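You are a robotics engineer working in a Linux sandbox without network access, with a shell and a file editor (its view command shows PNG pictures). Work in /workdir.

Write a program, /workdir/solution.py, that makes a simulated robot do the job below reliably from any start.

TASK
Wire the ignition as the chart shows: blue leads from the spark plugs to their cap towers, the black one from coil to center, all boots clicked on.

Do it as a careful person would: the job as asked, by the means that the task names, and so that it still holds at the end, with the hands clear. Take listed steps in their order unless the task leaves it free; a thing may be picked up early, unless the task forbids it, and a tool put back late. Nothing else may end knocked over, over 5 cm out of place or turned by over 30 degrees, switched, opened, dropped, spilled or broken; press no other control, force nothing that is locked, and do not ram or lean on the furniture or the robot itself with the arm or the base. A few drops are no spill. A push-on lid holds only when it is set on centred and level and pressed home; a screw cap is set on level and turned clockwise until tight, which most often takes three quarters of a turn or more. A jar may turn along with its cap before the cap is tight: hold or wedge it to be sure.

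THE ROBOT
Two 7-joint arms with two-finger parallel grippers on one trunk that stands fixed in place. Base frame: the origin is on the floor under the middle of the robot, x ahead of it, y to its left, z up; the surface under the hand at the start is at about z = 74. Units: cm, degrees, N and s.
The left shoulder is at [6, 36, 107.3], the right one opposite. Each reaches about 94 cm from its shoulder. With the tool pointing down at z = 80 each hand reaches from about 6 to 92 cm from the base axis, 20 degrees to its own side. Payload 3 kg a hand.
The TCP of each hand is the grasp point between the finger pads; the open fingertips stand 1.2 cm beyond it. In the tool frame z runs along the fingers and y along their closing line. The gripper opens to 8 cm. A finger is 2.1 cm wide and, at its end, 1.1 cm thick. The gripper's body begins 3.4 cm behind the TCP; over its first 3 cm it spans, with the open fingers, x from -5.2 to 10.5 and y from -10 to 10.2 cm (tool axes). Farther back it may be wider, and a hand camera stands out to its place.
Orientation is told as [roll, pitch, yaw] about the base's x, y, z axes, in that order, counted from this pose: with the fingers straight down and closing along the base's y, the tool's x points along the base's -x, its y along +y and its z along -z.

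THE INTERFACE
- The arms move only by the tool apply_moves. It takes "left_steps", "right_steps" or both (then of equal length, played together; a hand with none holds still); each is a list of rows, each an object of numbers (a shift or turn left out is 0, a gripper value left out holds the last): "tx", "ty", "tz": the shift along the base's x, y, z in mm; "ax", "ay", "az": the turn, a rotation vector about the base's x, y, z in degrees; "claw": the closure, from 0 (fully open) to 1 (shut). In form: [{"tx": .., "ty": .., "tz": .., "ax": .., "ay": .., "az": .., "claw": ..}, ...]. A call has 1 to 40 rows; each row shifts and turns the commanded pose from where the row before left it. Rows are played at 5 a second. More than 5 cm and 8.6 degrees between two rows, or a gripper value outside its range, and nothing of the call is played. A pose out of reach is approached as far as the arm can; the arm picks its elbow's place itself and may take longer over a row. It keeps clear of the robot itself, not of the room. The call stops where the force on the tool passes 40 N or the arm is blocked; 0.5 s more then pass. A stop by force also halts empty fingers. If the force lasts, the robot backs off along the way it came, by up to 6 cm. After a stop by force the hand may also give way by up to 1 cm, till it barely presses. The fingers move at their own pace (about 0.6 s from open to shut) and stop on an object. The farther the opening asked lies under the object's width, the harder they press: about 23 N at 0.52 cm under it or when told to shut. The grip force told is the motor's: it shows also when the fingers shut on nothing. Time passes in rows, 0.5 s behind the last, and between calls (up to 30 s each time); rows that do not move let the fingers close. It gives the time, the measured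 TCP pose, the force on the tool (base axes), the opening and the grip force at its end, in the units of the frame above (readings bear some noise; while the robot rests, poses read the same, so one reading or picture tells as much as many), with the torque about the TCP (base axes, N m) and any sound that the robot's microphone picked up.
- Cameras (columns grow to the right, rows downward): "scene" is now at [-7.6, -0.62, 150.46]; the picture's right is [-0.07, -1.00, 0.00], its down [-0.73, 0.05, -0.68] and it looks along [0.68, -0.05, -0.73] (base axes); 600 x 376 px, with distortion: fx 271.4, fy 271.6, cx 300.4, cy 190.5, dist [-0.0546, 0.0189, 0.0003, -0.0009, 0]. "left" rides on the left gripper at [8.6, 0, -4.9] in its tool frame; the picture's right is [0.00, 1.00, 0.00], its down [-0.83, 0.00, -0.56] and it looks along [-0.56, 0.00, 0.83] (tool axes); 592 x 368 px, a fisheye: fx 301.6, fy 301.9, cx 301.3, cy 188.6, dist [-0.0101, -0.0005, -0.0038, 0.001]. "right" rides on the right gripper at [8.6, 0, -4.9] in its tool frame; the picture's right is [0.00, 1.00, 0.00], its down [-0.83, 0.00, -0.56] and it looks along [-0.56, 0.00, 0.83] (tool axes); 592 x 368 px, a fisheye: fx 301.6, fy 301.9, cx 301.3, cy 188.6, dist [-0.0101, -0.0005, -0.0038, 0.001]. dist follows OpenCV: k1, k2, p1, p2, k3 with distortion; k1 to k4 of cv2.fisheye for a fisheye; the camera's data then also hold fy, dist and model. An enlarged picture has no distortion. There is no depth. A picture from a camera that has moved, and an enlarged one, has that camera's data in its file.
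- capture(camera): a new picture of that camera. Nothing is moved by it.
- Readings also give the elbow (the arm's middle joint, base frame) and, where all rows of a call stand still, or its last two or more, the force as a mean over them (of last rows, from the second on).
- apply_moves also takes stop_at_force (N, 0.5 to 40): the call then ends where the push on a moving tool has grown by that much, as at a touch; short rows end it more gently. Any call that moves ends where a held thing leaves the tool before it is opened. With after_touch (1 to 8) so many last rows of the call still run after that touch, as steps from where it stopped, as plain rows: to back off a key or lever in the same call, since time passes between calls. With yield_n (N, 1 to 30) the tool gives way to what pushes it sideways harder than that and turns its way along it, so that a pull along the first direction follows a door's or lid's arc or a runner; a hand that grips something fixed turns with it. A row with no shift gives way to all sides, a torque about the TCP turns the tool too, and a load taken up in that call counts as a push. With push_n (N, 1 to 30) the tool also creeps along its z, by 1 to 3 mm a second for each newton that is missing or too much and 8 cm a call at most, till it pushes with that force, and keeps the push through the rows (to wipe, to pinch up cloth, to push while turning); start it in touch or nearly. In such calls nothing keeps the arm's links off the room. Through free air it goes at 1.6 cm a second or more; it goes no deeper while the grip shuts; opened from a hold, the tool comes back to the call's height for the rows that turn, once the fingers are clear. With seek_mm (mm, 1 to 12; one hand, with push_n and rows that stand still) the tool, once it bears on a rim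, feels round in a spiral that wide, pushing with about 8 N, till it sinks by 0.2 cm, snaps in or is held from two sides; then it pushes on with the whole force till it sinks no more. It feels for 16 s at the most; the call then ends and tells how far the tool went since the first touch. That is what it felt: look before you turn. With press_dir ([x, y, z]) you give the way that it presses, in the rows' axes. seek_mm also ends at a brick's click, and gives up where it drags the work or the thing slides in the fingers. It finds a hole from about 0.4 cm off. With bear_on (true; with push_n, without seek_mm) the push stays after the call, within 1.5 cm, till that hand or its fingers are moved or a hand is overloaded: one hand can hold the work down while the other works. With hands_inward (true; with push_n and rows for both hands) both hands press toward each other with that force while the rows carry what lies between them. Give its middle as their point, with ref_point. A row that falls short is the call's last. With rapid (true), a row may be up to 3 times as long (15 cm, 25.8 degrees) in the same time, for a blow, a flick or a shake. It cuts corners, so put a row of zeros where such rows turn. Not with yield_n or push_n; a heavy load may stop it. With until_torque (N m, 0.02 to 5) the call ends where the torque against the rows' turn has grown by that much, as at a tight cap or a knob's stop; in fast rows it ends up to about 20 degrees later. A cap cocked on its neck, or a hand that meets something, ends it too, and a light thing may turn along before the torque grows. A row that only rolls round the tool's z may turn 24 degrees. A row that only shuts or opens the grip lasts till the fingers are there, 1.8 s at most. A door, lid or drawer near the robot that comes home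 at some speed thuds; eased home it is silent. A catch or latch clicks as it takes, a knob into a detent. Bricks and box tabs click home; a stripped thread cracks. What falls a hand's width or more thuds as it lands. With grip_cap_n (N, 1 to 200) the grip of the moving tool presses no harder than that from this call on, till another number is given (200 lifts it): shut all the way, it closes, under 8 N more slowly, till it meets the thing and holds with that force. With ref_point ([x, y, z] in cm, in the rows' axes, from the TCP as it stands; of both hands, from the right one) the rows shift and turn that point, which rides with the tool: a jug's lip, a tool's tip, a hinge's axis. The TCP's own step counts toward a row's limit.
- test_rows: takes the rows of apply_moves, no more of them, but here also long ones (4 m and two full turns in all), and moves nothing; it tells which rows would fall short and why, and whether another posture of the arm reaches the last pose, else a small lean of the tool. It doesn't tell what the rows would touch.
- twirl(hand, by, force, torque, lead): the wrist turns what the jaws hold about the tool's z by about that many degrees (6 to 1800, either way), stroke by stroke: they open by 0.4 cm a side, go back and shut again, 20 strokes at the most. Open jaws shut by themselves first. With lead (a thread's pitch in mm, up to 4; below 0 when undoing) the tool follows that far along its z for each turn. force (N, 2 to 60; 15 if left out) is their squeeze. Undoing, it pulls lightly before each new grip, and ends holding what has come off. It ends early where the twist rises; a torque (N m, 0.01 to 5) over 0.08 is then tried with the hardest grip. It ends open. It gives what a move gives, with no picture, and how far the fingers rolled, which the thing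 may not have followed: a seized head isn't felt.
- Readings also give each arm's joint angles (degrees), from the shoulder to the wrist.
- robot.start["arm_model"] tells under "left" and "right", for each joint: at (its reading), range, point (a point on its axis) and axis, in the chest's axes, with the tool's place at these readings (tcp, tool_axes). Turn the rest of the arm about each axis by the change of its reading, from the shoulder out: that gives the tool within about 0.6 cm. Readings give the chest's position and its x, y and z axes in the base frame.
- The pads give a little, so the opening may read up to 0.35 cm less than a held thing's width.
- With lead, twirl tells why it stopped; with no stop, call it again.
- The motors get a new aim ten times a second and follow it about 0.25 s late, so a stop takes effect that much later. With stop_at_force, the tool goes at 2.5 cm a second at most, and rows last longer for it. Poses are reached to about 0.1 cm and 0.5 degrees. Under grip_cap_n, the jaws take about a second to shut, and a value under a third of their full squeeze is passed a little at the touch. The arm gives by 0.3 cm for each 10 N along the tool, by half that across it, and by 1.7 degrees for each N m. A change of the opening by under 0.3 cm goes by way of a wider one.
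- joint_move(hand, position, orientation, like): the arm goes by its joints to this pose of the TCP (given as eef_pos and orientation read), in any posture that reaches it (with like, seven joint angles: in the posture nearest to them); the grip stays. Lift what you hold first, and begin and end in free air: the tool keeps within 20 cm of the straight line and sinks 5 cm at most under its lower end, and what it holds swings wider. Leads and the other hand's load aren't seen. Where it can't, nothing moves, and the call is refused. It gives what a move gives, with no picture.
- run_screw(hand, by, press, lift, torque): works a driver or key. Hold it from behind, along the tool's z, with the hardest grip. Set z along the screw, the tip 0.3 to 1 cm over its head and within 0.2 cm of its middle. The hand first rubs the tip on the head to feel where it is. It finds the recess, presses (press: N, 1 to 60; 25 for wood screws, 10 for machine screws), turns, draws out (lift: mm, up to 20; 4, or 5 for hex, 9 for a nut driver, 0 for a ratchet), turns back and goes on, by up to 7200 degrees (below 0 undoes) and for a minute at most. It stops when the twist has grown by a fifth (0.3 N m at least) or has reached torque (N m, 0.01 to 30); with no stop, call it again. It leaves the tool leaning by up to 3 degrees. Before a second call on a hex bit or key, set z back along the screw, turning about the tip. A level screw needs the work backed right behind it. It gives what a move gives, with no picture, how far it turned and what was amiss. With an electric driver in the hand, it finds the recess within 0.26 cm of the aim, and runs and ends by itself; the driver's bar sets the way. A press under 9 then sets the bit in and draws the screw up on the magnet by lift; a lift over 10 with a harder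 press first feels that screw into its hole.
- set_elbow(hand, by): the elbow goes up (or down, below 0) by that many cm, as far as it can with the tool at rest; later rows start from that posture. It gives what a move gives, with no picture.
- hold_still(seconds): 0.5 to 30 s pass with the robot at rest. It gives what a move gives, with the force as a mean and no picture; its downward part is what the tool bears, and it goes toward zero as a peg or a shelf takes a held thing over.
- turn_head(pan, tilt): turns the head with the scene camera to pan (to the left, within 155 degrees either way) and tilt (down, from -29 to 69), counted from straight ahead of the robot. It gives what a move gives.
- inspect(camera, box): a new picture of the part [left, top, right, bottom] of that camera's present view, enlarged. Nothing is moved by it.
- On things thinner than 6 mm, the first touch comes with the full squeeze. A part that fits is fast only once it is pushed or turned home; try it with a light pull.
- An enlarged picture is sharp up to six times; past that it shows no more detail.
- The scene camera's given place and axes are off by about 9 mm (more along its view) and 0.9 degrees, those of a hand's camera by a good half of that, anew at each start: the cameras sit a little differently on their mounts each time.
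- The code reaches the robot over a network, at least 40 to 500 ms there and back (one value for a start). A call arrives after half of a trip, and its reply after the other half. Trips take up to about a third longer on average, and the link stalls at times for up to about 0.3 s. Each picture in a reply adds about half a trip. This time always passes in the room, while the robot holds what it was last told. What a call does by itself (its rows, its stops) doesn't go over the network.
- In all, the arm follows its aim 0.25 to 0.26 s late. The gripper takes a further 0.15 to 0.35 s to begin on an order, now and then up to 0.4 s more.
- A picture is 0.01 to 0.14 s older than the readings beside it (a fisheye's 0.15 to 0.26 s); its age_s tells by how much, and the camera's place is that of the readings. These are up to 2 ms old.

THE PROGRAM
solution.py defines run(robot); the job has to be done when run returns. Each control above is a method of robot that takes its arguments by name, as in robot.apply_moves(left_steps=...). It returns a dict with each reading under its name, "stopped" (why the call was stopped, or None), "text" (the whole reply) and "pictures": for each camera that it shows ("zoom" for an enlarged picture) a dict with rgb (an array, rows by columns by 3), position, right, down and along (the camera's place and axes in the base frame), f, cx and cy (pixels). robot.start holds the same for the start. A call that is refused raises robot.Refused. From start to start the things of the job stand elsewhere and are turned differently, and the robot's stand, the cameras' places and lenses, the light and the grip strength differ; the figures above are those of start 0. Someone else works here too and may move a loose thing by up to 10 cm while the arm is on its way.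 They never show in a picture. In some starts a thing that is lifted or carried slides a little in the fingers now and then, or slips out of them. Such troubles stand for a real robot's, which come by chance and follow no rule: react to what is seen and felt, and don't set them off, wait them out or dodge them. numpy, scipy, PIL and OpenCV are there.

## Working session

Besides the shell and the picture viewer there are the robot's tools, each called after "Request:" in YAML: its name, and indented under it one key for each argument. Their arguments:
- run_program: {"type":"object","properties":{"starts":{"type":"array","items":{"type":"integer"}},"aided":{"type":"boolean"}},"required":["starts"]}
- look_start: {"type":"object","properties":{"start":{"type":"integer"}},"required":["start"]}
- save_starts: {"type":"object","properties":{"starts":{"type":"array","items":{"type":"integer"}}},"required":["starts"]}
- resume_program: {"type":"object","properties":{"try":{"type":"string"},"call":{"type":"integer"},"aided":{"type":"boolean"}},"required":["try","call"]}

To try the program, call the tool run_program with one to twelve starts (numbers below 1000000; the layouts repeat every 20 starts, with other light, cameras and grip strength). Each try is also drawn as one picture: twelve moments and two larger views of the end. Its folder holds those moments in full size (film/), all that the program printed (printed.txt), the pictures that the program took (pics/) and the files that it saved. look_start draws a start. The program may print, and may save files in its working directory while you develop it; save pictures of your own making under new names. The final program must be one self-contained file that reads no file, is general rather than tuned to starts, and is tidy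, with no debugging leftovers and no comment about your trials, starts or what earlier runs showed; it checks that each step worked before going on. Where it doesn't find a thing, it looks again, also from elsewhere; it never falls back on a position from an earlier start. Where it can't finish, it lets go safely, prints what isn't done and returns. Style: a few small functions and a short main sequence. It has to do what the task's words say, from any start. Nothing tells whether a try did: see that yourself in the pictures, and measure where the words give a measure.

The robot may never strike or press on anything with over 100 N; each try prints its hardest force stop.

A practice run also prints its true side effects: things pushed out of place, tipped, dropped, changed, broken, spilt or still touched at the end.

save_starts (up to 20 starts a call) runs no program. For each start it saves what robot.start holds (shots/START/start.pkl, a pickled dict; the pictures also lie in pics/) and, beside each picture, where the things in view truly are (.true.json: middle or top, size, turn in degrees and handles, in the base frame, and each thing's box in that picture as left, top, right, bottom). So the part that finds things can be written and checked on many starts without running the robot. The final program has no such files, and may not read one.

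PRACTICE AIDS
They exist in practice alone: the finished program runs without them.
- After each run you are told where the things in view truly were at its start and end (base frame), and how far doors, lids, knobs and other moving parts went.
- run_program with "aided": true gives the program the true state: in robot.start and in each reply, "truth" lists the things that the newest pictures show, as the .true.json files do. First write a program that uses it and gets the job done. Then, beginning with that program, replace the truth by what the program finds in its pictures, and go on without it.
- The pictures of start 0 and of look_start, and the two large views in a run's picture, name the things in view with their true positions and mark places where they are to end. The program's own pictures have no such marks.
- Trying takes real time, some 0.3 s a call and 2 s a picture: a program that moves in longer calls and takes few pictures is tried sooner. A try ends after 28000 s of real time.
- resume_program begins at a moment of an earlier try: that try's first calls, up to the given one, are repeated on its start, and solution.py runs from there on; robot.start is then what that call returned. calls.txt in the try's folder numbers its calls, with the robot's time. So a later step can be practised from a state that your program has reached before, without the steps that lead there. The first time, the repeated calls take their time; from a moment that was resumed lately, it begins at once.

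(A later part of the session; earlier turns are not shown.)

```bash
cd /workdir && ls && cat see.py
```

```text
ba0.pkl
dev.py
ex.py
ex2.py
ex3.py
ex3body.py
exhead.py
exhead2.py
geo.py
k2.py
k3.py
k4.py
k5.py
kin.py
logs.py
mk3.sh
mont.py
mount.pkl
pics
pr.sh
runs
see.py
shots
solution.py
start0
t1.py
t2.py
t3.py
t4.py
t5.py
t6.py
t7.py
t8.py
v
vis.py
xlib.py
import cv2
import numpy as np
from scipy.optimize import least_squares, linear_sum_assignment, minimize
from scipy.spatial.transform import Rotation as Rot

X, Y, Z = np.eye(3)
TABLE = 74
STIFF=.002
MIDDLE=np.array([0,0,1.7])


class Trouble(Exception):
    """A step that did not work."""


def turn(yaw=0, pitch=0, roll=0):
    return Rot.from_euler('xyz', [roll, pitch, yaw], degrees=True)


def bearing(vector):
    return np.degrees(np.arctan2(vector[1], vector[0]))


def lathe(*profile):
    """Points on a convex body of revolution, from (height, radius) pairs."""
    a = np.linspace(0, 2 * np.pi, 32, endpoint=False)
    return np.vstack([np.c_[r * np.cos(a), r * np.sin(a), h + 0 * a] for h, r in profile])


def repeat(shape, offsets):
    return [(cloud + offset, shade) for offset in offsets for cloud, shade in shape]


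BOOT = [(lathe((0, .98), (.36, .98)), 220),
        (lathe((.36, .89), (2.87, .89), (3.1, .82), (3.3, .63), (3.43, .35), (3.47, .08)), 220),
        (lathe((0, .7), (.8, .7), (2.3, .5), (2.4, .38))[:, ::-1] + 2.6 * Z, 220)]
STUD = [(lathe((-2, .5), (-.85, .5), (-.73, .42)), 20), (lathe((-.73, .3), (-.27, .315), (0, .22)), 220)]
PLUG = [(lathe((-2.15, .75), (-1.9, .75)), 220)] + STUD
TOWER = [(lathe((-2.9, .89), (-2.1, .89), (-2, .82)), 220)] + STUD
RING = np.array([turn(150 - 60 * i).apply(5 * X) for i in range(6)] + [1.9 * Z])
ROW = np.array([4.6 * (2.5 - i) * Y for i in range(6)])
CAP = [(lathe((-6.5, 6.5), (-4, 6.5)), 20)] + repeat(TOWER, RING)
COIL = [(lathe((-12.6, 2.5), (-4.4, 2.5)), 20)] + TOWER
PARTS = [(CAP, 0 * X), (repeat(PLUG, ROW), [-14, 0, -5.1]), (COIL, [1, -14.5, .7])]
TIPS = [(TOWER, p) for p in RING] + [(PLUG, p + PARTS[1][1]) for p in ROW] + [(TOWER, PARTS[2][1])]
BOARD = sum((repeat(shape, [offset]) for shape, offset in PARTS), [])


def edges(image):
    """Edge directions, doubled so that it does not matter which side is the brighter."""
    down, right = np.gradient(cv2.GaussianBlur(np.log(np.float32(image) + 25), (0, 0), 1), axis=(0, 1))
    slope = np.atleast_3d(right + 1j * down)
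    size = np.linalg.norm(slope, axis=2)
    field = (slope ** 2).sum(2) / (size + 1e-4) / (size + .05)
    return np.float32(np.dstack([field.real, field.imag]))


class View:
    def __init__(self, picture, tool=turn(), mount=np.zeros(6)):
        self.picture, self.tool, self.rgb = picture, tool, picture['rgb']
        self.f, self.centre = picture['f'], np.array([picture['cx'], picture['cy']])
        self.edges = edges(self.rgb)
        self.correct(mount)

    def correct(self, mount):
        self.mount = mount
        given = np.array([self.picture[k] for k in ('right', 'down', 'along')])
        self.axes = Rot.from_rotvec(self.tool.apply(mount[3:]), degrees=True).apply(given)
        self.eye = self.picture['position'] + self.tool.apply(mount[:3])

    def project(self, points):
        seen = (points - self.eye) @ self.axes.T
        return seen[..., :2] / np.maximum(seen[..., 2:], .1) * self.f + self.centre

    def ray(self, pixel):
        ray = np.r_[(pixel - self.centre) / self.f, 1] @ self.axes
        return ray / np.linalg.norm(ray)

    def onto(self, pixel, height):
        ray = self.ray(pixel)
        return self.eye + ray * (height - self.eye[2]) / ray[2]

    def scale(self, point):
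        return self.f / np.linalg.norm(point - self.eye)

    def shows(self, point):
        return (abs(self.project(point) / self.rgb.shape[1::-1] - .5) < .45).all()

    def mask(self, colour):
        r, g, b = np.float32(cv2.GaussianBlur(self.rgb, (0, 0), .8)).transpose(2, 0, 1) + 3
        return np.uint8({'blue': (b > 1.5 * r) & (b > 1.2 * g),
                         'orange': (r > 1.9 * b) & (r < 2 * g) & (r > 1.3 * g),
                         'red': (r > 2.2 * g) & (r > 2 * b),
                         'white': b > .6 * np.percentile(b, 99.5),
                         'black': np.maximum(r, b) < .55 * np.median(g)}[colour])

    def blobs(self, colour, size, height):
        """Places at that height where the colour is thick for its size, the nearest to the robot first."""
        share = cv2.GaussianBlur(np.float32(self.mask(colour)), (0, 0), size * self.scale(self.onto(self.centre, height)))
        centres = cv2.connectedComponentsWithStats(np.uint8(share > .72))[3][1:]
        return sorted((self.onto(c, height) for c in centres), key=lambda p: p[0])

    def match(self, shape, place, turned, reach):
        parts = [self.project(turned.apply(cloud) + place) for cloud, _ in shape]
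        corner = np.floor(np.vstack(parts).min(0)) - 5
        size = np.int32(np.vstack(parts).max(0) - corner + 6)
        if size.max() > 900:
            return 0, place
        drawn = np.zeros(4 * size[::-1], np.uint8)
        for pixels, (_, shade) in zip(parts, shape):
            cv2.fillConvexPoly(drawn, cv2.convexHull(np.int32((pixels - corner) * 4 + 2)), shade)
        pattern, pad = edges(cv2.resize(drawn, size, interpolation=cv2.INTER_AREA)), int(reach * self.scale(place)) + 2
        window = cv2.warpAffine(self.edges, np.c_[np.eye(2), pad - corner], size + 2 * pad)
        scores = cv2.matchTemplate(window, pattern, cv2.TM_CCORR) / np.linalg.norm(pattern, axis=2).sum()
        _, best, _, (u, v) = cv2.minMaxLoc(scores[1:-1, 1:-1])
        fine = [(a - c) / (2 * min(a - 2 * b + c, -1e-9)) for a, b, c in (scores[v + 1, u:u + 3], scores[v:v + 3, u + 1])]
        pixel = self.project(place) + [u, v] + np.clip(fine, -1, 1) + 1 - pad
        return best, self.eye + self.ray(pixel) * np.linalg.norm(place - self.eye)

    def search(self, shape, place, turns, reach):
        score, place, turned = max(((*self.match(shape, place, t, reach), t) for t in turns), key=lambda m: m[0])
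        return score, place, turned

    def fit(self, foot, turned, reach):
        """The boot's pose nearest to the one given: score, foot, turn."""
        middle = self.match(BOOT, foot, turned, reach)[1] + turned.apply(MIDDLE)

        def trial(x):
            tried = turned * Rot.from_rotvec(10 * x[1:], degrees=True)
            return *self.match(BOOT, middle + .04 * x[0] * (middle - self.eye) - tried.apply(MIDDLE), tried, .5), tried

        best = minimize(lambda x: STIFF * x[1:] @ x[1:] - trial(x)[0], np.zeros(4), method='Nelder-Mead',
                        options=dict(initial_simplex=np.eye(5, 4) - .2, xatol=.05, maxfev=150))
        return trial(best.x)


def adjust(views, pose, parts, reach):
    """Finds the parts in all views, then solves for the board's pose (x, y, z, yaw) and the cameras' mounts together."""
    seen = []
    for view in views:
        for shape, offset in parts:
            place = pose[:3] + turn(pose[3]).apply(offset)
            if view.shows(place):
                score, found = view.match(shape, place, turn(pose[3]), reach)
                seen.append((view, offset, view.project(found), score / view.scale(place)))
    mounts = {view.camera: view.mount for view in views}

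    def misfit(x):
        mounts.update(zip(mounts, x[4:].reshape(-1, 6)))
        for view in views:
            view.correct(mounts[view.camera])
        return np.concatenate([(view.project(x[:3] + turn(x[3]).apply(offset)) - pixel) * weight / (.04 * reach)
                               for view, offset, pixel, weight in seen] + [x[4:] / 1.5])

    x = least_squares(misfit, np.concatenate([pose, *mounts.values()]), loss='cauchy').x
    return x[:4], np.abs(misfit(x))[:2*len(seen)]
```

```bash
cd /workdir && cat exhead2.py ex3body.py mk3.sh dev.py logs.py
```

```text
import numpy as np, cv2, json
from scipy.spatial.transform import Rotation as Rot
np.set_printoptions(precision=2,suppress=True,linewidth=200)
T={f'p{i+1}':np.array([55.5,6.5-4.6*i,82.0]) for i in range(6)}
for k,a in zip('153624',range(6)):
    t=np.radians(150-60*a); T['t'+k]=np.array([69.5+5*np.cos(t),-5+5*np.sin(t),87.25])
T['c']=np.array([69.5,-5,89.05]); T['coil']=np.array([70.5,-19.5,87.95])
SIDE={'left':1,'right':-1}
def turn(yaw=0,pitch=0): return Rot.from_euler('yz',[pitch,yaw],degrees=True)
def split(R,h):
    q=R.as_quat(); yaw=np.degrees(2*np.arctan2(q[2],q[3])); yaw=(yaw+85*SIDE[h]+180)%360-180-85*SIDE[h]
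    return np.r_[yaw,(turn(-yaw)*R).as_rotvec(degrees=True)]
def join(a): return turn(a[0])*Rot.from_rotvec(a[1:],degrees=True)
class Z:
    def __init__(s,robot):
        s.b=robot; s.r=robot.start; s.tilt={}; s.skew={}; s.log=[]
        s.cam={}
        for h in SIDE:
            p=s.r['pictures'][h]; Ri=s.rot(h).inv()
            s.cam[h]=(Ri.apply(np.array(p['position'])-s.pos(h)),Ri.apply([p['right'],p['down'],p['along']]),p)
    def pos(s,h): return np.array(s.r[h+'_eef_pos'])
    def rot(s,h): return Rot.from_euler('xyz',s.r[h+'_orientation'],degrees=True)
    def send(s,tag,rows,**kw):
        s.r=r=s.b.apply_moves(**{h+'_steps':v for h,v in rows.items()},**kw)
        extra=[l[:300] for l in r['text'].split('\n') if not l.startswith(('left_','right_','chest','head','time','left joints','right joints','stops so far')) and 'as was asked' not in l]
        if extra or tag in('push','grip','tug'): print(tag,r['time'],[(h,r[h+'_eef_pos'],r[h+'_ft_force'],r[h+'_grip_width'],[int(a) for a in r[h+'_joint angles']]) for h in rows],extra)
        return r
    def go(s,*legs,claw=None,step=4.0,tag='go',**kw):
        hs={h for l in legs for h in l}; cur={h:(s.pos(h),split(s.rot(h),h)) for h in hs}; rows={h:[] for h in hs}
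        for leg in legs:
            to={h:(np.array(leg[h][0],float),split(leg[h][1],h)) if h in leg else cur[h] for h in hs}
            n=int(max(max(np.linalg.norm(to[h][0]-cur[h][0])/step,np.linalg.norm(to[h][1]-cur[h][1])/8.2) for h in hs))+1
            for h in hs:
                d=(to[h][0]-cur[h][0])*10/n; R=[join(a) for a in np.linspace(cur[h][1],to[h][1],n+1)]
                for a,b in zip(R,R[1:]): rows[h].append(dict(zip(('tx','ty','tz','ax','ay','az'),map(float,np.r_[d,(b*a.inv()).as_rotvec(degrees=True)]))))
            cur=to
        for h in hs:
            if claw is not None: rows[h][0]['claw']=claw
        for i in range(0,len(rows[h]),40):
            r=s.send(tag,{h:v[i:i+40] for h,v in rows.items()},**kw)
            if r['stopped']: raise RuntimeError(r['stopped'])
    def at(s,h,foot,yaw,up=0): return (np.array(foot,float)+[0,0,2.1+up],turn(yaw+s.skew.get(h,0),s.tilt.get(h,0)))
    def rise(s,h,dz): return (s.pos(h)+[0,0,dz],s.rot(h))
    def look(s,h,P,half,tag):
        o,ax,p=s.cam[h]; d=ax@(s.rot(h).inv().apply(np.array(P)-s.pos(h))-o)
        r=np.hypot(d[0],d[1])+1e-9; t=np.arctan2(r,d[2]); u=p['cx']+p['f']*t*d[0]/r; v=p['cy']+p['f']*t*d[1]/r
        w=p['f']*np.arctan(half/np.linalg.norm(d))
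        box=[int(max(0,u-w)),int(max(0,v-w)),int(min(592,u+w)),int(min(368,v+w))]
        r=s.b.inspect(camera=h,box=box) if half else s.b.capture(camera=h)
        tr=[t for t in r.get('truth',[]) if 'boot' in t['name']]
        s.log.append(dict(tag=tag,hand=h,pos=s.r[h+'_eef_pos'],rpy=s.r[h+'_orientation'],P=list(map(float,P)),truth=tr,width=s.r[h+'_grip_width'],eye=list(map(float,list(r['pictures'].values())[0]['position']))))
        json.dump(s.log,open('log.json','w'))
        if tag in('held','hover') and tr:
            t=min(tr,key=lambda t:np.linalg.norm(np.array(t['centre'])-s.pos(h)))
            if np.linalg.norm(np.array(t['centre'])-s.pos(h))<3: print('   ',tag,h,turn(-split(s.rot(h),h)[0]).apply(np.array(t['centre'])-s.pos(h)),t.get('yaw'),t.get('tilt'),s.r[h+'_grip_width'])
    def pick(s,feet):
        s.go({h:s.at(h,f,0,6) for h,f in feet.items()},claw=0.6); s.r=s.b.hold_still(seconds=0.5)
        for h,f in feet.items(): s.look(h,np.array(f)+[0,0,1.5],4,'pick')
        s.go({h:s.at(h,f,0) for h,f in feet.items()},step=1.5)
        s.go({h:s.at(h,f,0) for h,f in feet.items()})
        s.send('grip',{h:[{'claw':1.0},{}] for h in feet})
        s.go({h:s.rise(h,2) for h in feet},step=1)
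        for h in feet: s.look(h,s.pos(h)-[0,0,.6],2.8,'held')
    def push(s,h,name,yaw):
        s.go({h:s.at(h,T[name],yaw,0.5)})
        s.go({h:s.at(h,T[name],yaw,0.5)})
        s.look(h,s.pos(h)-[0,0,.6],2.8,'hover')
        r=s.send('push',{h:[{'tz':-4}]*8},stop_at_force=20)
        if 'snap' not in r['text']:
            print('NO SNAP',name); s.look(h,s.pos(h)-[0,0,.6],2.8,'hover')
            r=s.send('push',{h:[{}]*5},push_n=20,seek_mm=8,press_dir=[0,0,-1])
        s.send('open',{h:[{'claw':0.6}]})
    def home(s,h): return ([52,34*SIDE[h],100],turn())
    def scene(s,box=(215,115,395,245)): s.b.inspect(camera='scene',box=list(box))

LEAN=-7
def truthboot(x,near):
    r=x.b.capture(camera=x.cur)
    tr=[t for t in r.get('truth',[]) if 'boot' in t['name']]
    t=min(tr,key=lambda t:np.linalg.norm(np.array(t['centre'])-near))
    print('  truth',t['centre'],t.get('yaw'),t.get('tilt'),'off',np.array(t['centre'])-near,'t',x.r['time'])
    return np.array(t['centre'])
def grasp(foot,R,back=0): return (foot+R.apply([0,0,2.1+back]),R*turn(0,LEAN))
def pick1(x,h,f):
    x.go({h:x.at(h,f,0,16)},{h:x.at(h,f,0,7)},claw=0.66); x.r=x.b.hold_still(seconds=0.5)
    x.look(h,f+[0,0,1.5],4,'pick')
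    x.go({h:x.at(h,f,0,2.8)}); x.go({h:x.at(h,f,0,2.8)})
    x.go({h:x.at(h,f,0)},step=1.5)
    x.send('grip',{h:[{'claw':1.0},{}]})
    x.go({h:x.rise(h,3)},step=1)
    x.look(h,x.pos(h)-[0,0,.6],2.8,'held')
def reset(x,h):
    print('  joints',h,x.r[h+'_joint angles'])
    x.r=x.b.joint_move(hand=h,position=[52,34*SIDE[h],105],orientation=[0,0,0],like=[2,-12,0,135,0,56,2])
    print('  joints',h,x.r[h+'_joint angles'],x.r['time'])
def lead(x,near,P,Q):
    A,B=('left','right') if near[1]>0 else ('right','left'); sg=SIDE[A]
    near=np.r_[near,74.6]; black=P=='c'
    print('LEAD',P,Q)
    x.tilt={h:LEAN for h in SIDE}; x.skew={}
    pick1(x,A,near)
    e=-90*sg; out=turn(e).apply([1,0,0])
    spot=np.array([58,-5+25*sg,106.]); hang=spot-out*10.8+[0,0,25-5*black]
    x.go({A:x.at(A,near+[5,0,17],0)},{A:x.at(A,near+[17,0,35-5*black],0)},{A:x.at(A,near+[17,0,43-5*black],0)},step=2.5)
    R=turn(e+180,-94)
    x.go({A:x.at(A,hang,e),B:([62,-5-7*sg,108],turn(110*sg))},step=2.5)
    foot=spot-R.apply([.6,0,1.7])
    x.go({B:grasp(foot,R,10)},claw=0.3)
    if np.linalg.norm(x.pos(B)-grasp(foot,R,10)[0])>1: raise RuntimeError('short')
    x.cur=B
    for i in range(3):
        x.r=x.b.hold_still(seconds=.5); c=truthboot(x,spot)
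    x.look(B,c,8,'hang'); x.look(A,x.pos(A)-[0,0,.6],2.8,'held')
    if P in('p3','p6','c'): x.scene((120,10,480,236))
    foot=c-R.apply([.6,0,1.7])
    x.go({B:grasp(foot,R,4)}); x.r=x.b.hold_still(seconds=.5); c=truthboot(x,c); foot=c-R.apply([.6,0,1.7])
    x.look(B,c,4,'hang')
    x.go({B:grasp(foot,R,0)},step=1.5)
    x.send('grip',{B:[{'claw':1.0},{}]})
    x.look(B,c,2.8,'caught')
    mid=np.array([60,-5+10*sg,100.])
    x.go({A:x.at(A,(hang+mid+[0,13*sg,0])/2+[0,3*sg,0],(e-90*sg)/2),B:((spot+mid-[0,13*sg,-2])/2,turn(95*sg,-54))},
         {A:x.at(A,mid+[0,13*sg,0],-90*sg),B:x.at(B,mid-[0,13*sg,0],90*sg)},step=2.5)
    x.look(B,x.pos(B)-[0,0,.6],2.8,'held')
    if P in('p3','p6','c'): x.scene((120,10,480,236))
    if black: F,S,al,be='left','right',-110,180
    else:
        side=np.sign(T[Q][1]+5); gate=T['c']+[0,20 if side>0 else -9.5,0]-T[P]
        al=np.clip(np.degrees(np.arctan2(gate[1],gate[0])),-28,28); be=105*side if Q!='t6' else -80
        F,S=('left','right') if side>0 else ('right','left')
    s=SIDE[S]
    wait=T[P]+[19,19*s,13] if not black else T[P]+[0,-25,6]
    wy=-135*s if not black else 110
    x.go({S:x.at(S,wait+[0,0,3],wy),F:x.at(F,T[P],al,14-6*black)},{S:x.at(S,wait,wy),F:x.at(F,T[P],al,3)},step=3)
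    x.push(F,P,al)
    x.go({F:x.rise(F,6)},{F:x.rise(F,14)},{F:x.home(F)}); reset(x,F)
    out=turn(be).apply([1,0,0])
    if black: x.go({S:x.at(S,T[Q],be,7)},{S:x.at(S,T[Q],be,3)})
    else: x.go({S:x.at(S,T[Q]+[-3,0,13],(wy+be)/2)},{S:x.at(S,T[Q]+out*(3 if Q!='t6' else 0),be,9)},{S:x.at(S,T[Q],be,3)})
    x.push(S,Q,be)
    x.go({S:x.rise(S,8)},{S:x.rise(S,14)},{S:x.home(S)}); reset(x,S); x.scene()
def run(robot):
    x=Z(robot)
    x.go({h:x.home(h) for h in SIDE}); x.r=robot.hold_still(seconds=.5); x.b.capture(camera='scene'); x.scene((230,55,360,170)); x.scene((170,120,430,250))
    for near,P,Q in [((47,16.5),'p3','t3'),((47,-33.8),'p6','t6'),((47,21.3),'p5','t5'),((47,26.1),'p2','t2'),((47,30.9),'p1','t1'),((47,-38.6),'p4','t4'),((47,-29),'c','coil')]:
        try: lead(x,near,P,Q)
        except (RuntimeError,robot.Refused) as e:
            print('FAILED',P,e); x.r=x.b.hold_still(seconds=2)
            x.b.capture(camera='scene')
            x.send('open',{h:[{'claw':0.6}] for h in SIDE})
            try: x.go({h:x.rise(h,6) for h in SIDE},{h:x.home(h) for h in SIDE})
            except RuntimeError as e: print('FAILED again',e); return
            x.scene((170,120,430,250)); return
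    x.scene()
    import builtins; builtins.print('done')
(cat exhead2.py; echo "def print(*a): open('out.txt','a').write(' '.join(str(v) for v in a)+'\n')"; cat ex3body.py) | sed "s/{'claw':0.6}/{'claw':0.66}/" > ex3.py; cp ex3.py solution.py; python3 -c "import ex3"
import json,glob,time,numpy as np,cv2
from see import *
from logs import entries
from mont import mont
np.set_printoptions(precision=2,suppress=True,linewidth=200)
T={f'p{i+1}':np.array([55.5,6.5-4.6*i,82.0]) for i in range(6)}
for k,a in zip('153624',range(6)):
    t=np.radians(150-60*a); T['t'+k]=np.array([69.5+5*np.cos(t),-5+5*np.sin(t),87.25])
T['c']=np.array([69.5,-5,89.05]); T['coil']=np.array([70.5,-19.5,87.95])
def pic(f):
    c=json.load(open(f+'.json')); c['rgb']=cv2.imread(f+'.png')[...,::-1].copy(); c['position']=np.array(c['position']); return c
def view(e,mount=np.zeros(6)): return View(pic(e['file']),Rot.from_euler('xyz',e['rpy'],degrees=True),mount)
def draw(v,shape,place,R,im=None,col=(0,255,0)):
    im=v.rgb[...,::-1].copy() if im is None else im
    for c,_ in shape: cv2.polylines(im,[cv2.convexHull(np.int32(v.project(R.apply(c)+place)*16))],True,col,1,cv2.LINE_AA,4)
    return im
RUNS=sorted(glob.glob('runs/01[01]_start*'))
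import json,glob,numpy as np
def entries(d):
    L=json.load(open(d+'/log.json')); k=0
    for f in [f for f in sorted(glob.glob(d+'/pics/*.json')) if 'true' not in f][3:]:
        c=json.load(open(f))
        if k<len(L) and np.allclose(c['position'],L[k]['eye'],atol=0.02) and ('zoom' in f or L[k]['tag'] in('side','fail')): L[k]['file']=f[:-5]; k+=1
    return L
```

```bash
cd /workdir && cat t3.py t5.py mont.py k4.py; ls runs runs/015_start3 runs/015_start3/pics | head -150; cat shots/0/pics/000_scene.true.json | head -c 5000
```

```text
from dev import *
import pickle,sys
ims=[]; MOUNT={}
for r in RUNS:
    L=[e for e in entries(r) if e['tag']=='survey']; V=[view(e) for e in L]
    for v,e in zip(V,L): v.camera=e['hand']
    sc=View(pic(r+'/pics/005_zoom')); sc.camera='scene'
    t=time.time()
    v=V[0]
    o=v.blobs('orange',2,TABLE+9)
    s,p,R=v.search(BOARD,o[0]+4.2*Z,[turn(a) for a in range(-30,31,2)],3)
    pose=np.r_[p,bearing(R.apply(X))]; print(r)
    for parts,reach in ((PARTS,2.5),(PARTS,1),(TIPS,.5),(TIPS,.25)):
        pose,res=adjust(V,pose,parts,reach)
        print('   ',pose-[69.5,-5,87.25,0],np.percentile(res,[50,80,95]),round(time.time()-t,1),V[0].mount,V[-1].mount)
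    MOUNT[int(r.split('start')[1])]={'left':V[0].mount,'right':V[-1].mount}
pickle.dump(MOUNT,open('mount.pkl','wb'))
from dev import *
import pickle,sys,see
MOUNT=pickle.load(open('mount.pkl','rb'))
def small(e,m,P,px=40):
    p=pic(e['file']); k=px/(p['f']/np.linalg.norm(P-p['position']))
    n=int(round(592*k)); k=n/592
    p['rgb']=cv2.resize(p['rgb'],(n,n),interpolation=cv2.INTER_AREA); p['f']*=k; p['cx']=(p['cx']+.5)*k-.5; p['cy']=(p['cy']+.5)*k-.5
    return View(p,Rot.from_euler('xyz',e['rpy'],degrees=True),m)
if __name__=='__main__':
  rng=np.random.default_rng(0); E={}; ims=[]
  for r in ['runs/015_start3','runs/015_start4']:
    for e in entries(r):
        if 'file' not in e or not e['truth'] or e['tag']=='fail': continue
        P=np.array(e['P']); t=min(e['truth'],key=lambda t:np.linalg.norm(t['centre']-P))
        if np.linalg.norm(t['centre']-P)>2: continue
        H=Rot.from_euler('xyz',e['rpy'],degrees=True); R=H*turn(0,7)
        v=small(e,MOUNT[int(r.split('start')[1])][e['hand']],P)
        foot=t['centre']-R.apply([.6,0,1.7])+rng.normal(size=3)*.3; t0=time.time()
        s,f,Rf=v.fit(foot,R*Rot.from_rotvec(rng.normal(size=3)*3,degrees=True),1.5)
        err=R.inv().apply(f+Rf.apply([.6,0,1.7])-t['centre']); rot=(R.inv()*Rf).as_rotvec(degrees=True)
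        tag=e['tag']+('%d'%(np.linalg.norm(P-e['pos'])>7) if e['tag']=='hang' else '')
        E.setdefault(tag,[]).append(np.r_[s,err,rot,time.time()-t0])
        if len(E[tag])<=3: ims.append(draw(v,BOOT,f,Rf))
  for k,a in E.items(): a=np.array(a); print(k,len(a),'mean',a.mean(0),'sd',a.std(0),'min score',a[:,0].min().round(2))
  mont(ims,'v/a.png',6,300,300)
import sys, cv2, numpy as np, os
def mont(files,out,cols=2,W=600,H=377):
    ims=[]
    for f in files:
        im=cv2.imread(f) if isinstance(f,str) else f
        s=min(W/im.shape[1],H/im.shape[0])
        im=cv2.resize(im,None,fx=s,fy=s,interpolation=cv2.INTER_CUBIC if s>1 else cv2.INTER_AREA)
        c=np.zeros((H,W,3),np.uint8); c[:min(H,im.shape[0]),:min(W,im.shape[1])]=im[:H,:W]
        if isinstance(f,str): cv2.putText(c,os.path.basename(f)[:-4],(3,14),0,0.5,(0,255,255),1)
        ims.append(c)
    while len(ims)%cols: ims.append(ims[0]*0)
    cv2.imwrite(out,np.vstack([np.hstack(ims[i:i+cols]) for i in range(0,len(ims),cols)]))
if __name__=='__main__':
    a=sys.argv
    W=int(a[3]); mont(a[4:],a[1],int(a[2]),W,int(W*0.628))
from kin import *
import exhead2 as X
F=np.diag([-1,1,-1.])
def jac(h,q):
    m=M[h]; R=np.eye(3); t=np.zeros(3); P=[];A=[]
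    for p0,a0,q0,a in zip(m['point'],m['axis'],m['at'],q):
        p=R@np.array(p0)+t; ax=R@np.array(a0); P.append(p+C); A.append(ax)
        D=Rot.from_rotvec(ax*np.radians(a-q0)).as_matrix(); R=D@R; t=D@(t-p)+p
    tcp=R@np.array(m['tcp'])+t+C; P=np.array(P);A=np.array(A)
    return tcp,R@np.array(m['tool_axes']).T,np.vstack([np.cross(A,tcp-P).T/100,A.T*.3])
def step(h,q,p,R):
    rng=np.array(M[h]['range']); T=R.as_matrix()@F
    for i in range(12):
        t,r,J=jac(h,q); e=np.r_[(p-t)/100,.3*Rot.from_matrix(T@r.T).as_rotvec()]
        if np.abs(e).max()<2e-4: break
        q=np.clip(q+np.degrees(J.T@np.linalg.solve(J@J.T+1e-4*np.eye(6),e)),rng[:,0],rng[:,1])
    return q,np.linalg.norm(e)*100
def path(h,pts,q,show=True):
    q=np.array(q,float); Q=[q]
    for a,b in zip(pts,pts[1:]):
        worst=0; m6=999; m2=999
        for s in np.linspace(0,1,21)[1:]:
            v=np.array(a)*(1-s)+np.array(b)*s; q,e=step(h,q,v[:3],turn(v[3],v[4])); worst=max(worst,e); m6=min(m6,q[5]); m2=min(m2,q[1]); Q.append(q)
        if show: print(h,b,q.round().astype(int),'err %.2f min j6 %d min j2 %d'%(worst,m6,m2),'elbow',fk(h,q)[0][3].round())
    return Q
if __name__=='__main__':
    home=[2,-11,0,139,0,52,2]
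    path('right',[[52,-34,102,0,0],[52,-20,106,35,-50],[54.5,10,106,70,-101]],home)
    path('left',[[52,34,102,0,0],[47,16.5,92,0,-7],[47,16.5,76.7,0,-7],[52,16.5,94,0,-7],[64,16.5,112,0,-7],[64,16.5,120,0,-7],[61.7,30,131,-110,-7],[60,18,102,-90,-7],[55.5,-2.7,98,28,-7],[55.5,-2.7,82.3,28,-7]],home)
runs:
002_start0
003_start0
004_start0
005_start3
006_start5
007_start0
008_start0
009_start1
010_start1
011_start10
011_start11
011_start2
011_start3
011_start4
011_start5
011_start6
011_start7
011_start8
011_start9
012_start2
013_start10
013_start2
014_start0
014_start3
014_start4
015_start0
015_start3
015_start4

runs/015_start3:
calls.txt
film
film.png
log.json
out.txt
pics
printed.txt
solution.py

runs/015_start3/pics:
000_left.json
000_left.png
000_right.json
000_right.png
000_scene.json
000_scene.png
003_scene.json
003_scene.png
004_zoom.json
004_zoom.png
005_zoom.json
005_zoom.png
008_zoom.json
008_zoom.png
016_zoom.json
016_zoom.png
023_right.json
023_right.png
025_right.json
025_right.png
027_right.json
027_right.png
029_zoom.json
029_zoom.png
030_zoom.json
030_zoom.png
031_zoom.json
031_zoom.png
034_right.json
034_right.png
035_zoom.json
035_zoom.png
039_zoom.json
039_zoom.png
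042_zoom.json
042_zoom.png
043_zoom.json
043_zoom.png
048_zoom.json
048_zoom.png
059_zoom.json
059_zoom.png
066_zoom.json
066_zoom.png
069_zoom.json
069_zoom.png
077_zoom.json
077_zoom.png
083_left.json
083_left.png
086_left.json
086_left.png
088_left.json
088_left.png
089_zoom.json
089_zoom.png
090_zoom.json
090_zoom.png
091_zoom.json
091_zoom.png
095_left.json
095_left.png
096_zoom.json
096_zoom.png
099_zoom.json
099_zoom.png
102_zoom.json
102_zoom.png
103_zoom.json
103_zoom.png
108_zoom.json
108_zoom.png
117_zoom.json
117_zoom.png
123_zoom.json
123_zoom.png
127_zoom.json
127_zoom.png
134_zoom.json
134_zoom.png
140_right.json
140_right.png
142_right.json
142_right.png
144_right.json
144_right.png
145_zoom.json
145_zoom.png
146_zoom.json
146_zoom.png
150_right.json
150_right.png
151_zoom.json
151_zoom.png
154_zoom.json
154_zoom.png
157_zoom.json
157_zoom.png
161_zoom.json
161_zoom.png
171_zoom.json
171_zoom.png
177_zoom.json
177_zoom.png
180_zoom.json
180_zoom.png
186_zoom.json
186_zoom.png
192_right.json
{"time_s": 0.0, "things": [{"name": "blue spark lead", "centre": [64.0, 16.5, 75.6], "corners": [[78.7, 16.5, 77.2], [78.7, 16.5, 77.2], [49.3, 16.5, 77.2], [49.3, 16.5, 77.2]], "top_z": 77.2, "box": [235, 158, 242, 215]}, {"name": "blue lead boot", "centre": [80.4, 16.5, 76.3], "size": [3.1, 1.9, 3.4], "yaw": -180.0, "tilt": 0, "foot_top_z": [74.6, 78.0], "box": [240, 152, 245, 161]}, {"name": "blue lead boot", "centre": [47.6, 16.5, 76.3], "size": [3.1, 1.9, 3.4], "yaw": 0.0, "tilt": 0, "foot_top_z": [74.6, 78.0], "box": [233, 215, 240, 229]}, {"name": "blue spark lead", "centre": [64.0, 21.3, 75.6], "corners": [[78.7, 21.3, 77.2], [78.7, 21.3, 77.2], [49.3, 21.3, 77.2], [49.3, 21.3, 77.2]], "top_z": 77.2, "box": [221, 158, 230, 216]}, {"name": "blue lead boot", "centre":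 [80.4, 21.3, 76.3], "size": [3.1, 1.9, 3.4], "yaw": -180.0, "tilt": 0, "foot_top_z": [74.6, 78.0], "box": [228, 153, 234, 162]}, {"name": "blue lead boot", "centre": [47.6, 21.3, 76.3], "size": [3.1, 1.9, 3.4], "yaw": 0.0, "tilt": 0, "foot_top_z": [74.6, 78.0], "box": [218, 216, 225, 229]}, {"name": "blue spark lead", "centre": [64.0, 26.1, 75.6], "corners": [[78.7, 26.1, 77.2], [78.7, 26.1, 77.2], [49.3, 26.1, 77.2], [49.3, 26.1, 77.2]], "top_z": 77.2, "box": [207, 159, 219, 217]}, {"name": "blue lead boot", "centre": [80.4, 26.1, 76.3], "size": [3.1, 1.9, 3.4], "yaw": -180.0, "tilt": 0, "foot_top_z": [74.6, 78.0], "box": [216, 154, 222, 163]}, {"name": "blue lead boot", "centre": [47.6, 26.1, 76.3], "size": [3.1, 1.9, 3.4], "yaw": 0.0, "tilt": 0, "foot_top_z": [74.6, 78.0], "box": [203, 217, 211, 230]}, {"name": "blue spark lead", "centre": [64.0, 30.9, 75.6], "corners": [[78.7, 30.9, 77.2], [78.7, 30.9, 77.2], [49.3, 30.9, 77.2], [49.3, 30.9, 77.2]], "top_z": 77.2, "box": [192, 160, 207, 218]}, {"name": "blue lead boot", "centre": [80.4, 30.9, 76.3], "size": [3.1, 1.9, 3.4], "yaw": -180.0, "tilt": 0, "foot_top_z": [74.6, 78.0], "box": [204, 154, 211, 163]}, {"name": "blue lead boot", "centre": [47.6, 30.9, 76.3], "size": [3.1, 1.9, 3.4], "yaw": 0.0, "tilt": 0, "foot_top_z": [74.6, 78.0], "box": [189, 217, 197, 231]}, {"name": "blue spark lead", "centre": [64.0, -33.8, 75.6], "corners": [[78.7, -33.8, 77.2], [78.7, -33.8, 77.2], [49.3, -33.8, 77.2], [49.3, -33.8, 77.2]], "top_z": 77.2, "box": [361, 152, 382, 206]}, {"name": "blue lead boot", "centre": [80.4, -33.8, 76.3], "size": [3.1, 1.9, 3.4], "yaw": -180.0, "tilt": 0, "foot_top_z": [74.6, 78.0], "box": [358, 147, 363, 155]}, {"name": "blue lead boot", "centre": [47.6, -33.8, 76.3], "size": [3.1, 1.9, 3.4], "yaw":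 0.0, "tilt": 0, "foot_top_z": [74.6, 78.0], "box": [379, 206, 386, 218]}, {"name": "blue spark lead", "centre": [64.0, -38.6, 75.6], "corners": [[78.7, -38.6, 77.2], [78.7, -38.6, 77.2], [49.3, -38.6, 77.2], [49.3, -38.6, 77.2]], "top_z": 77.2, "box": [372, 152, 396, 205]}]}
```

View /workdir/start0/pics/000_scene.png

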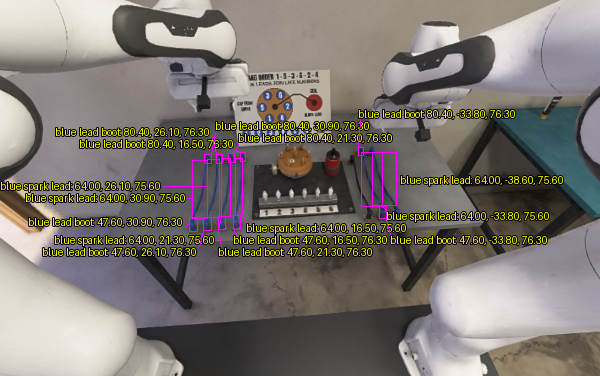

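```bash
cd /workdir && python3 mont.py v/a.png 3 500 runs/011_start{2,3,4,5,6,7,8,9,10}/pics/004_zoom.png; ls runs/011_start2/pics; cat runs/011_start2/pics/004_zoom.json; cat runs/015_start3/printed.txt | head -30
```

```text
000_left.json
000_left.png
000_right.json
000_right.png
000_scene.json
000_scene.png
003_scene.json
003_scene.png
004_zoom.json
004_zoom.png
005_zoom.json
005_zoom.png
008_left.json
008_left.png
012_zoom.json
012_zoom.png
015_zoom.json
015_zoom.png
019_zoom.json
019_zoom.png
023_zoom.json
023_zoom.png
028_right.json
028_right.png
032_zoom.json
032_zoom.png
035_zoom.json
035_zoom.png
039_zoom.json
039_zoom.png
043_zoom.json
043_zoom.png
049_zoom.json
049_zoom.png
050_zoom.json
050_zoom.png
056_zoom.json
056_zoom.png
057_zoom.json
057_zoom.png
062_zoom.json
062_zoom.png
064_zoom.json
064_zoom.png
073_zoom.json
073_zoom.png
078_zoom.json
078_zoom.png
085_zoom.json
085_zoom.png
086_zoom.json
086_zoom.png
092_zoom.json
092_zoom.png
093_zoom.json
093_zoom.png
098_zoom.json
098_zoom.png
106_zoom.json
106_zoom.png
111_zoom.json
111_zoom.png
117_zoom.json
117_zoom.png
118_zoom.json
118_zoom.png
125_left.json
125_left.png
126_right.json
126_right.png
127_scene.json
127_scene.png
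130_zoom.json
130_zoom.png
135_zoom.json
135_zoom.png
136_zoom.json
136_zoom.png
142_zoom.json
142_zoom.png
143_zoom.json
143_zoom.png
147_zoom.json
147_zoom.png
149_zoom.json
149_zoom.png
157_zoom.json
157_zoom.png
162_zoom.json
162_zoom.png
168_zoom.json
168_zoom.png
169_zoom.json
169_zoom.png
174_zoom.json
174_zoom.png
175_zoom.json
175_zoom.png
180_zoom.json
180_zoom.png
188_zoom.json
188_zoom.png
192_zoom.json
192_zoom.png
198_zoom.json
198_zoom.png
203_zoom.json
203_zoom.png
213_zoom.json
213_zoom.png
214_zoom.json
214_zoom.png
219_zoom.json
219_zoom.png
221_zoom.json
221_zoom.png
225_zoom.json
225_zoom.png
233_zoom.json
233_zoom.png
237_zoom.json
237_zoom.png
243_zoom.json
243_zoom.png
244_zoom.json
244_zoom.png
249_zoom.json
249_zoom.png
250_zoom.json
250_zoom.png
255_zoom.json
255_zoom.png
262_zoom.json
262_zoom.png
267_zoom.json
267_zoom.png
269_zoom.json
269_zoom.png
{"position": [-7.59, 0.11, 150.44], "right": [0.0116, -0.9999, 0.0], "down": [-0.7349, -0.0085, -0.6781], "along": [0.678, 0.0079, -0.735], "f": 800.7, "cx": 317.1, "cy": 442.3, "age_s": 0.039}
```

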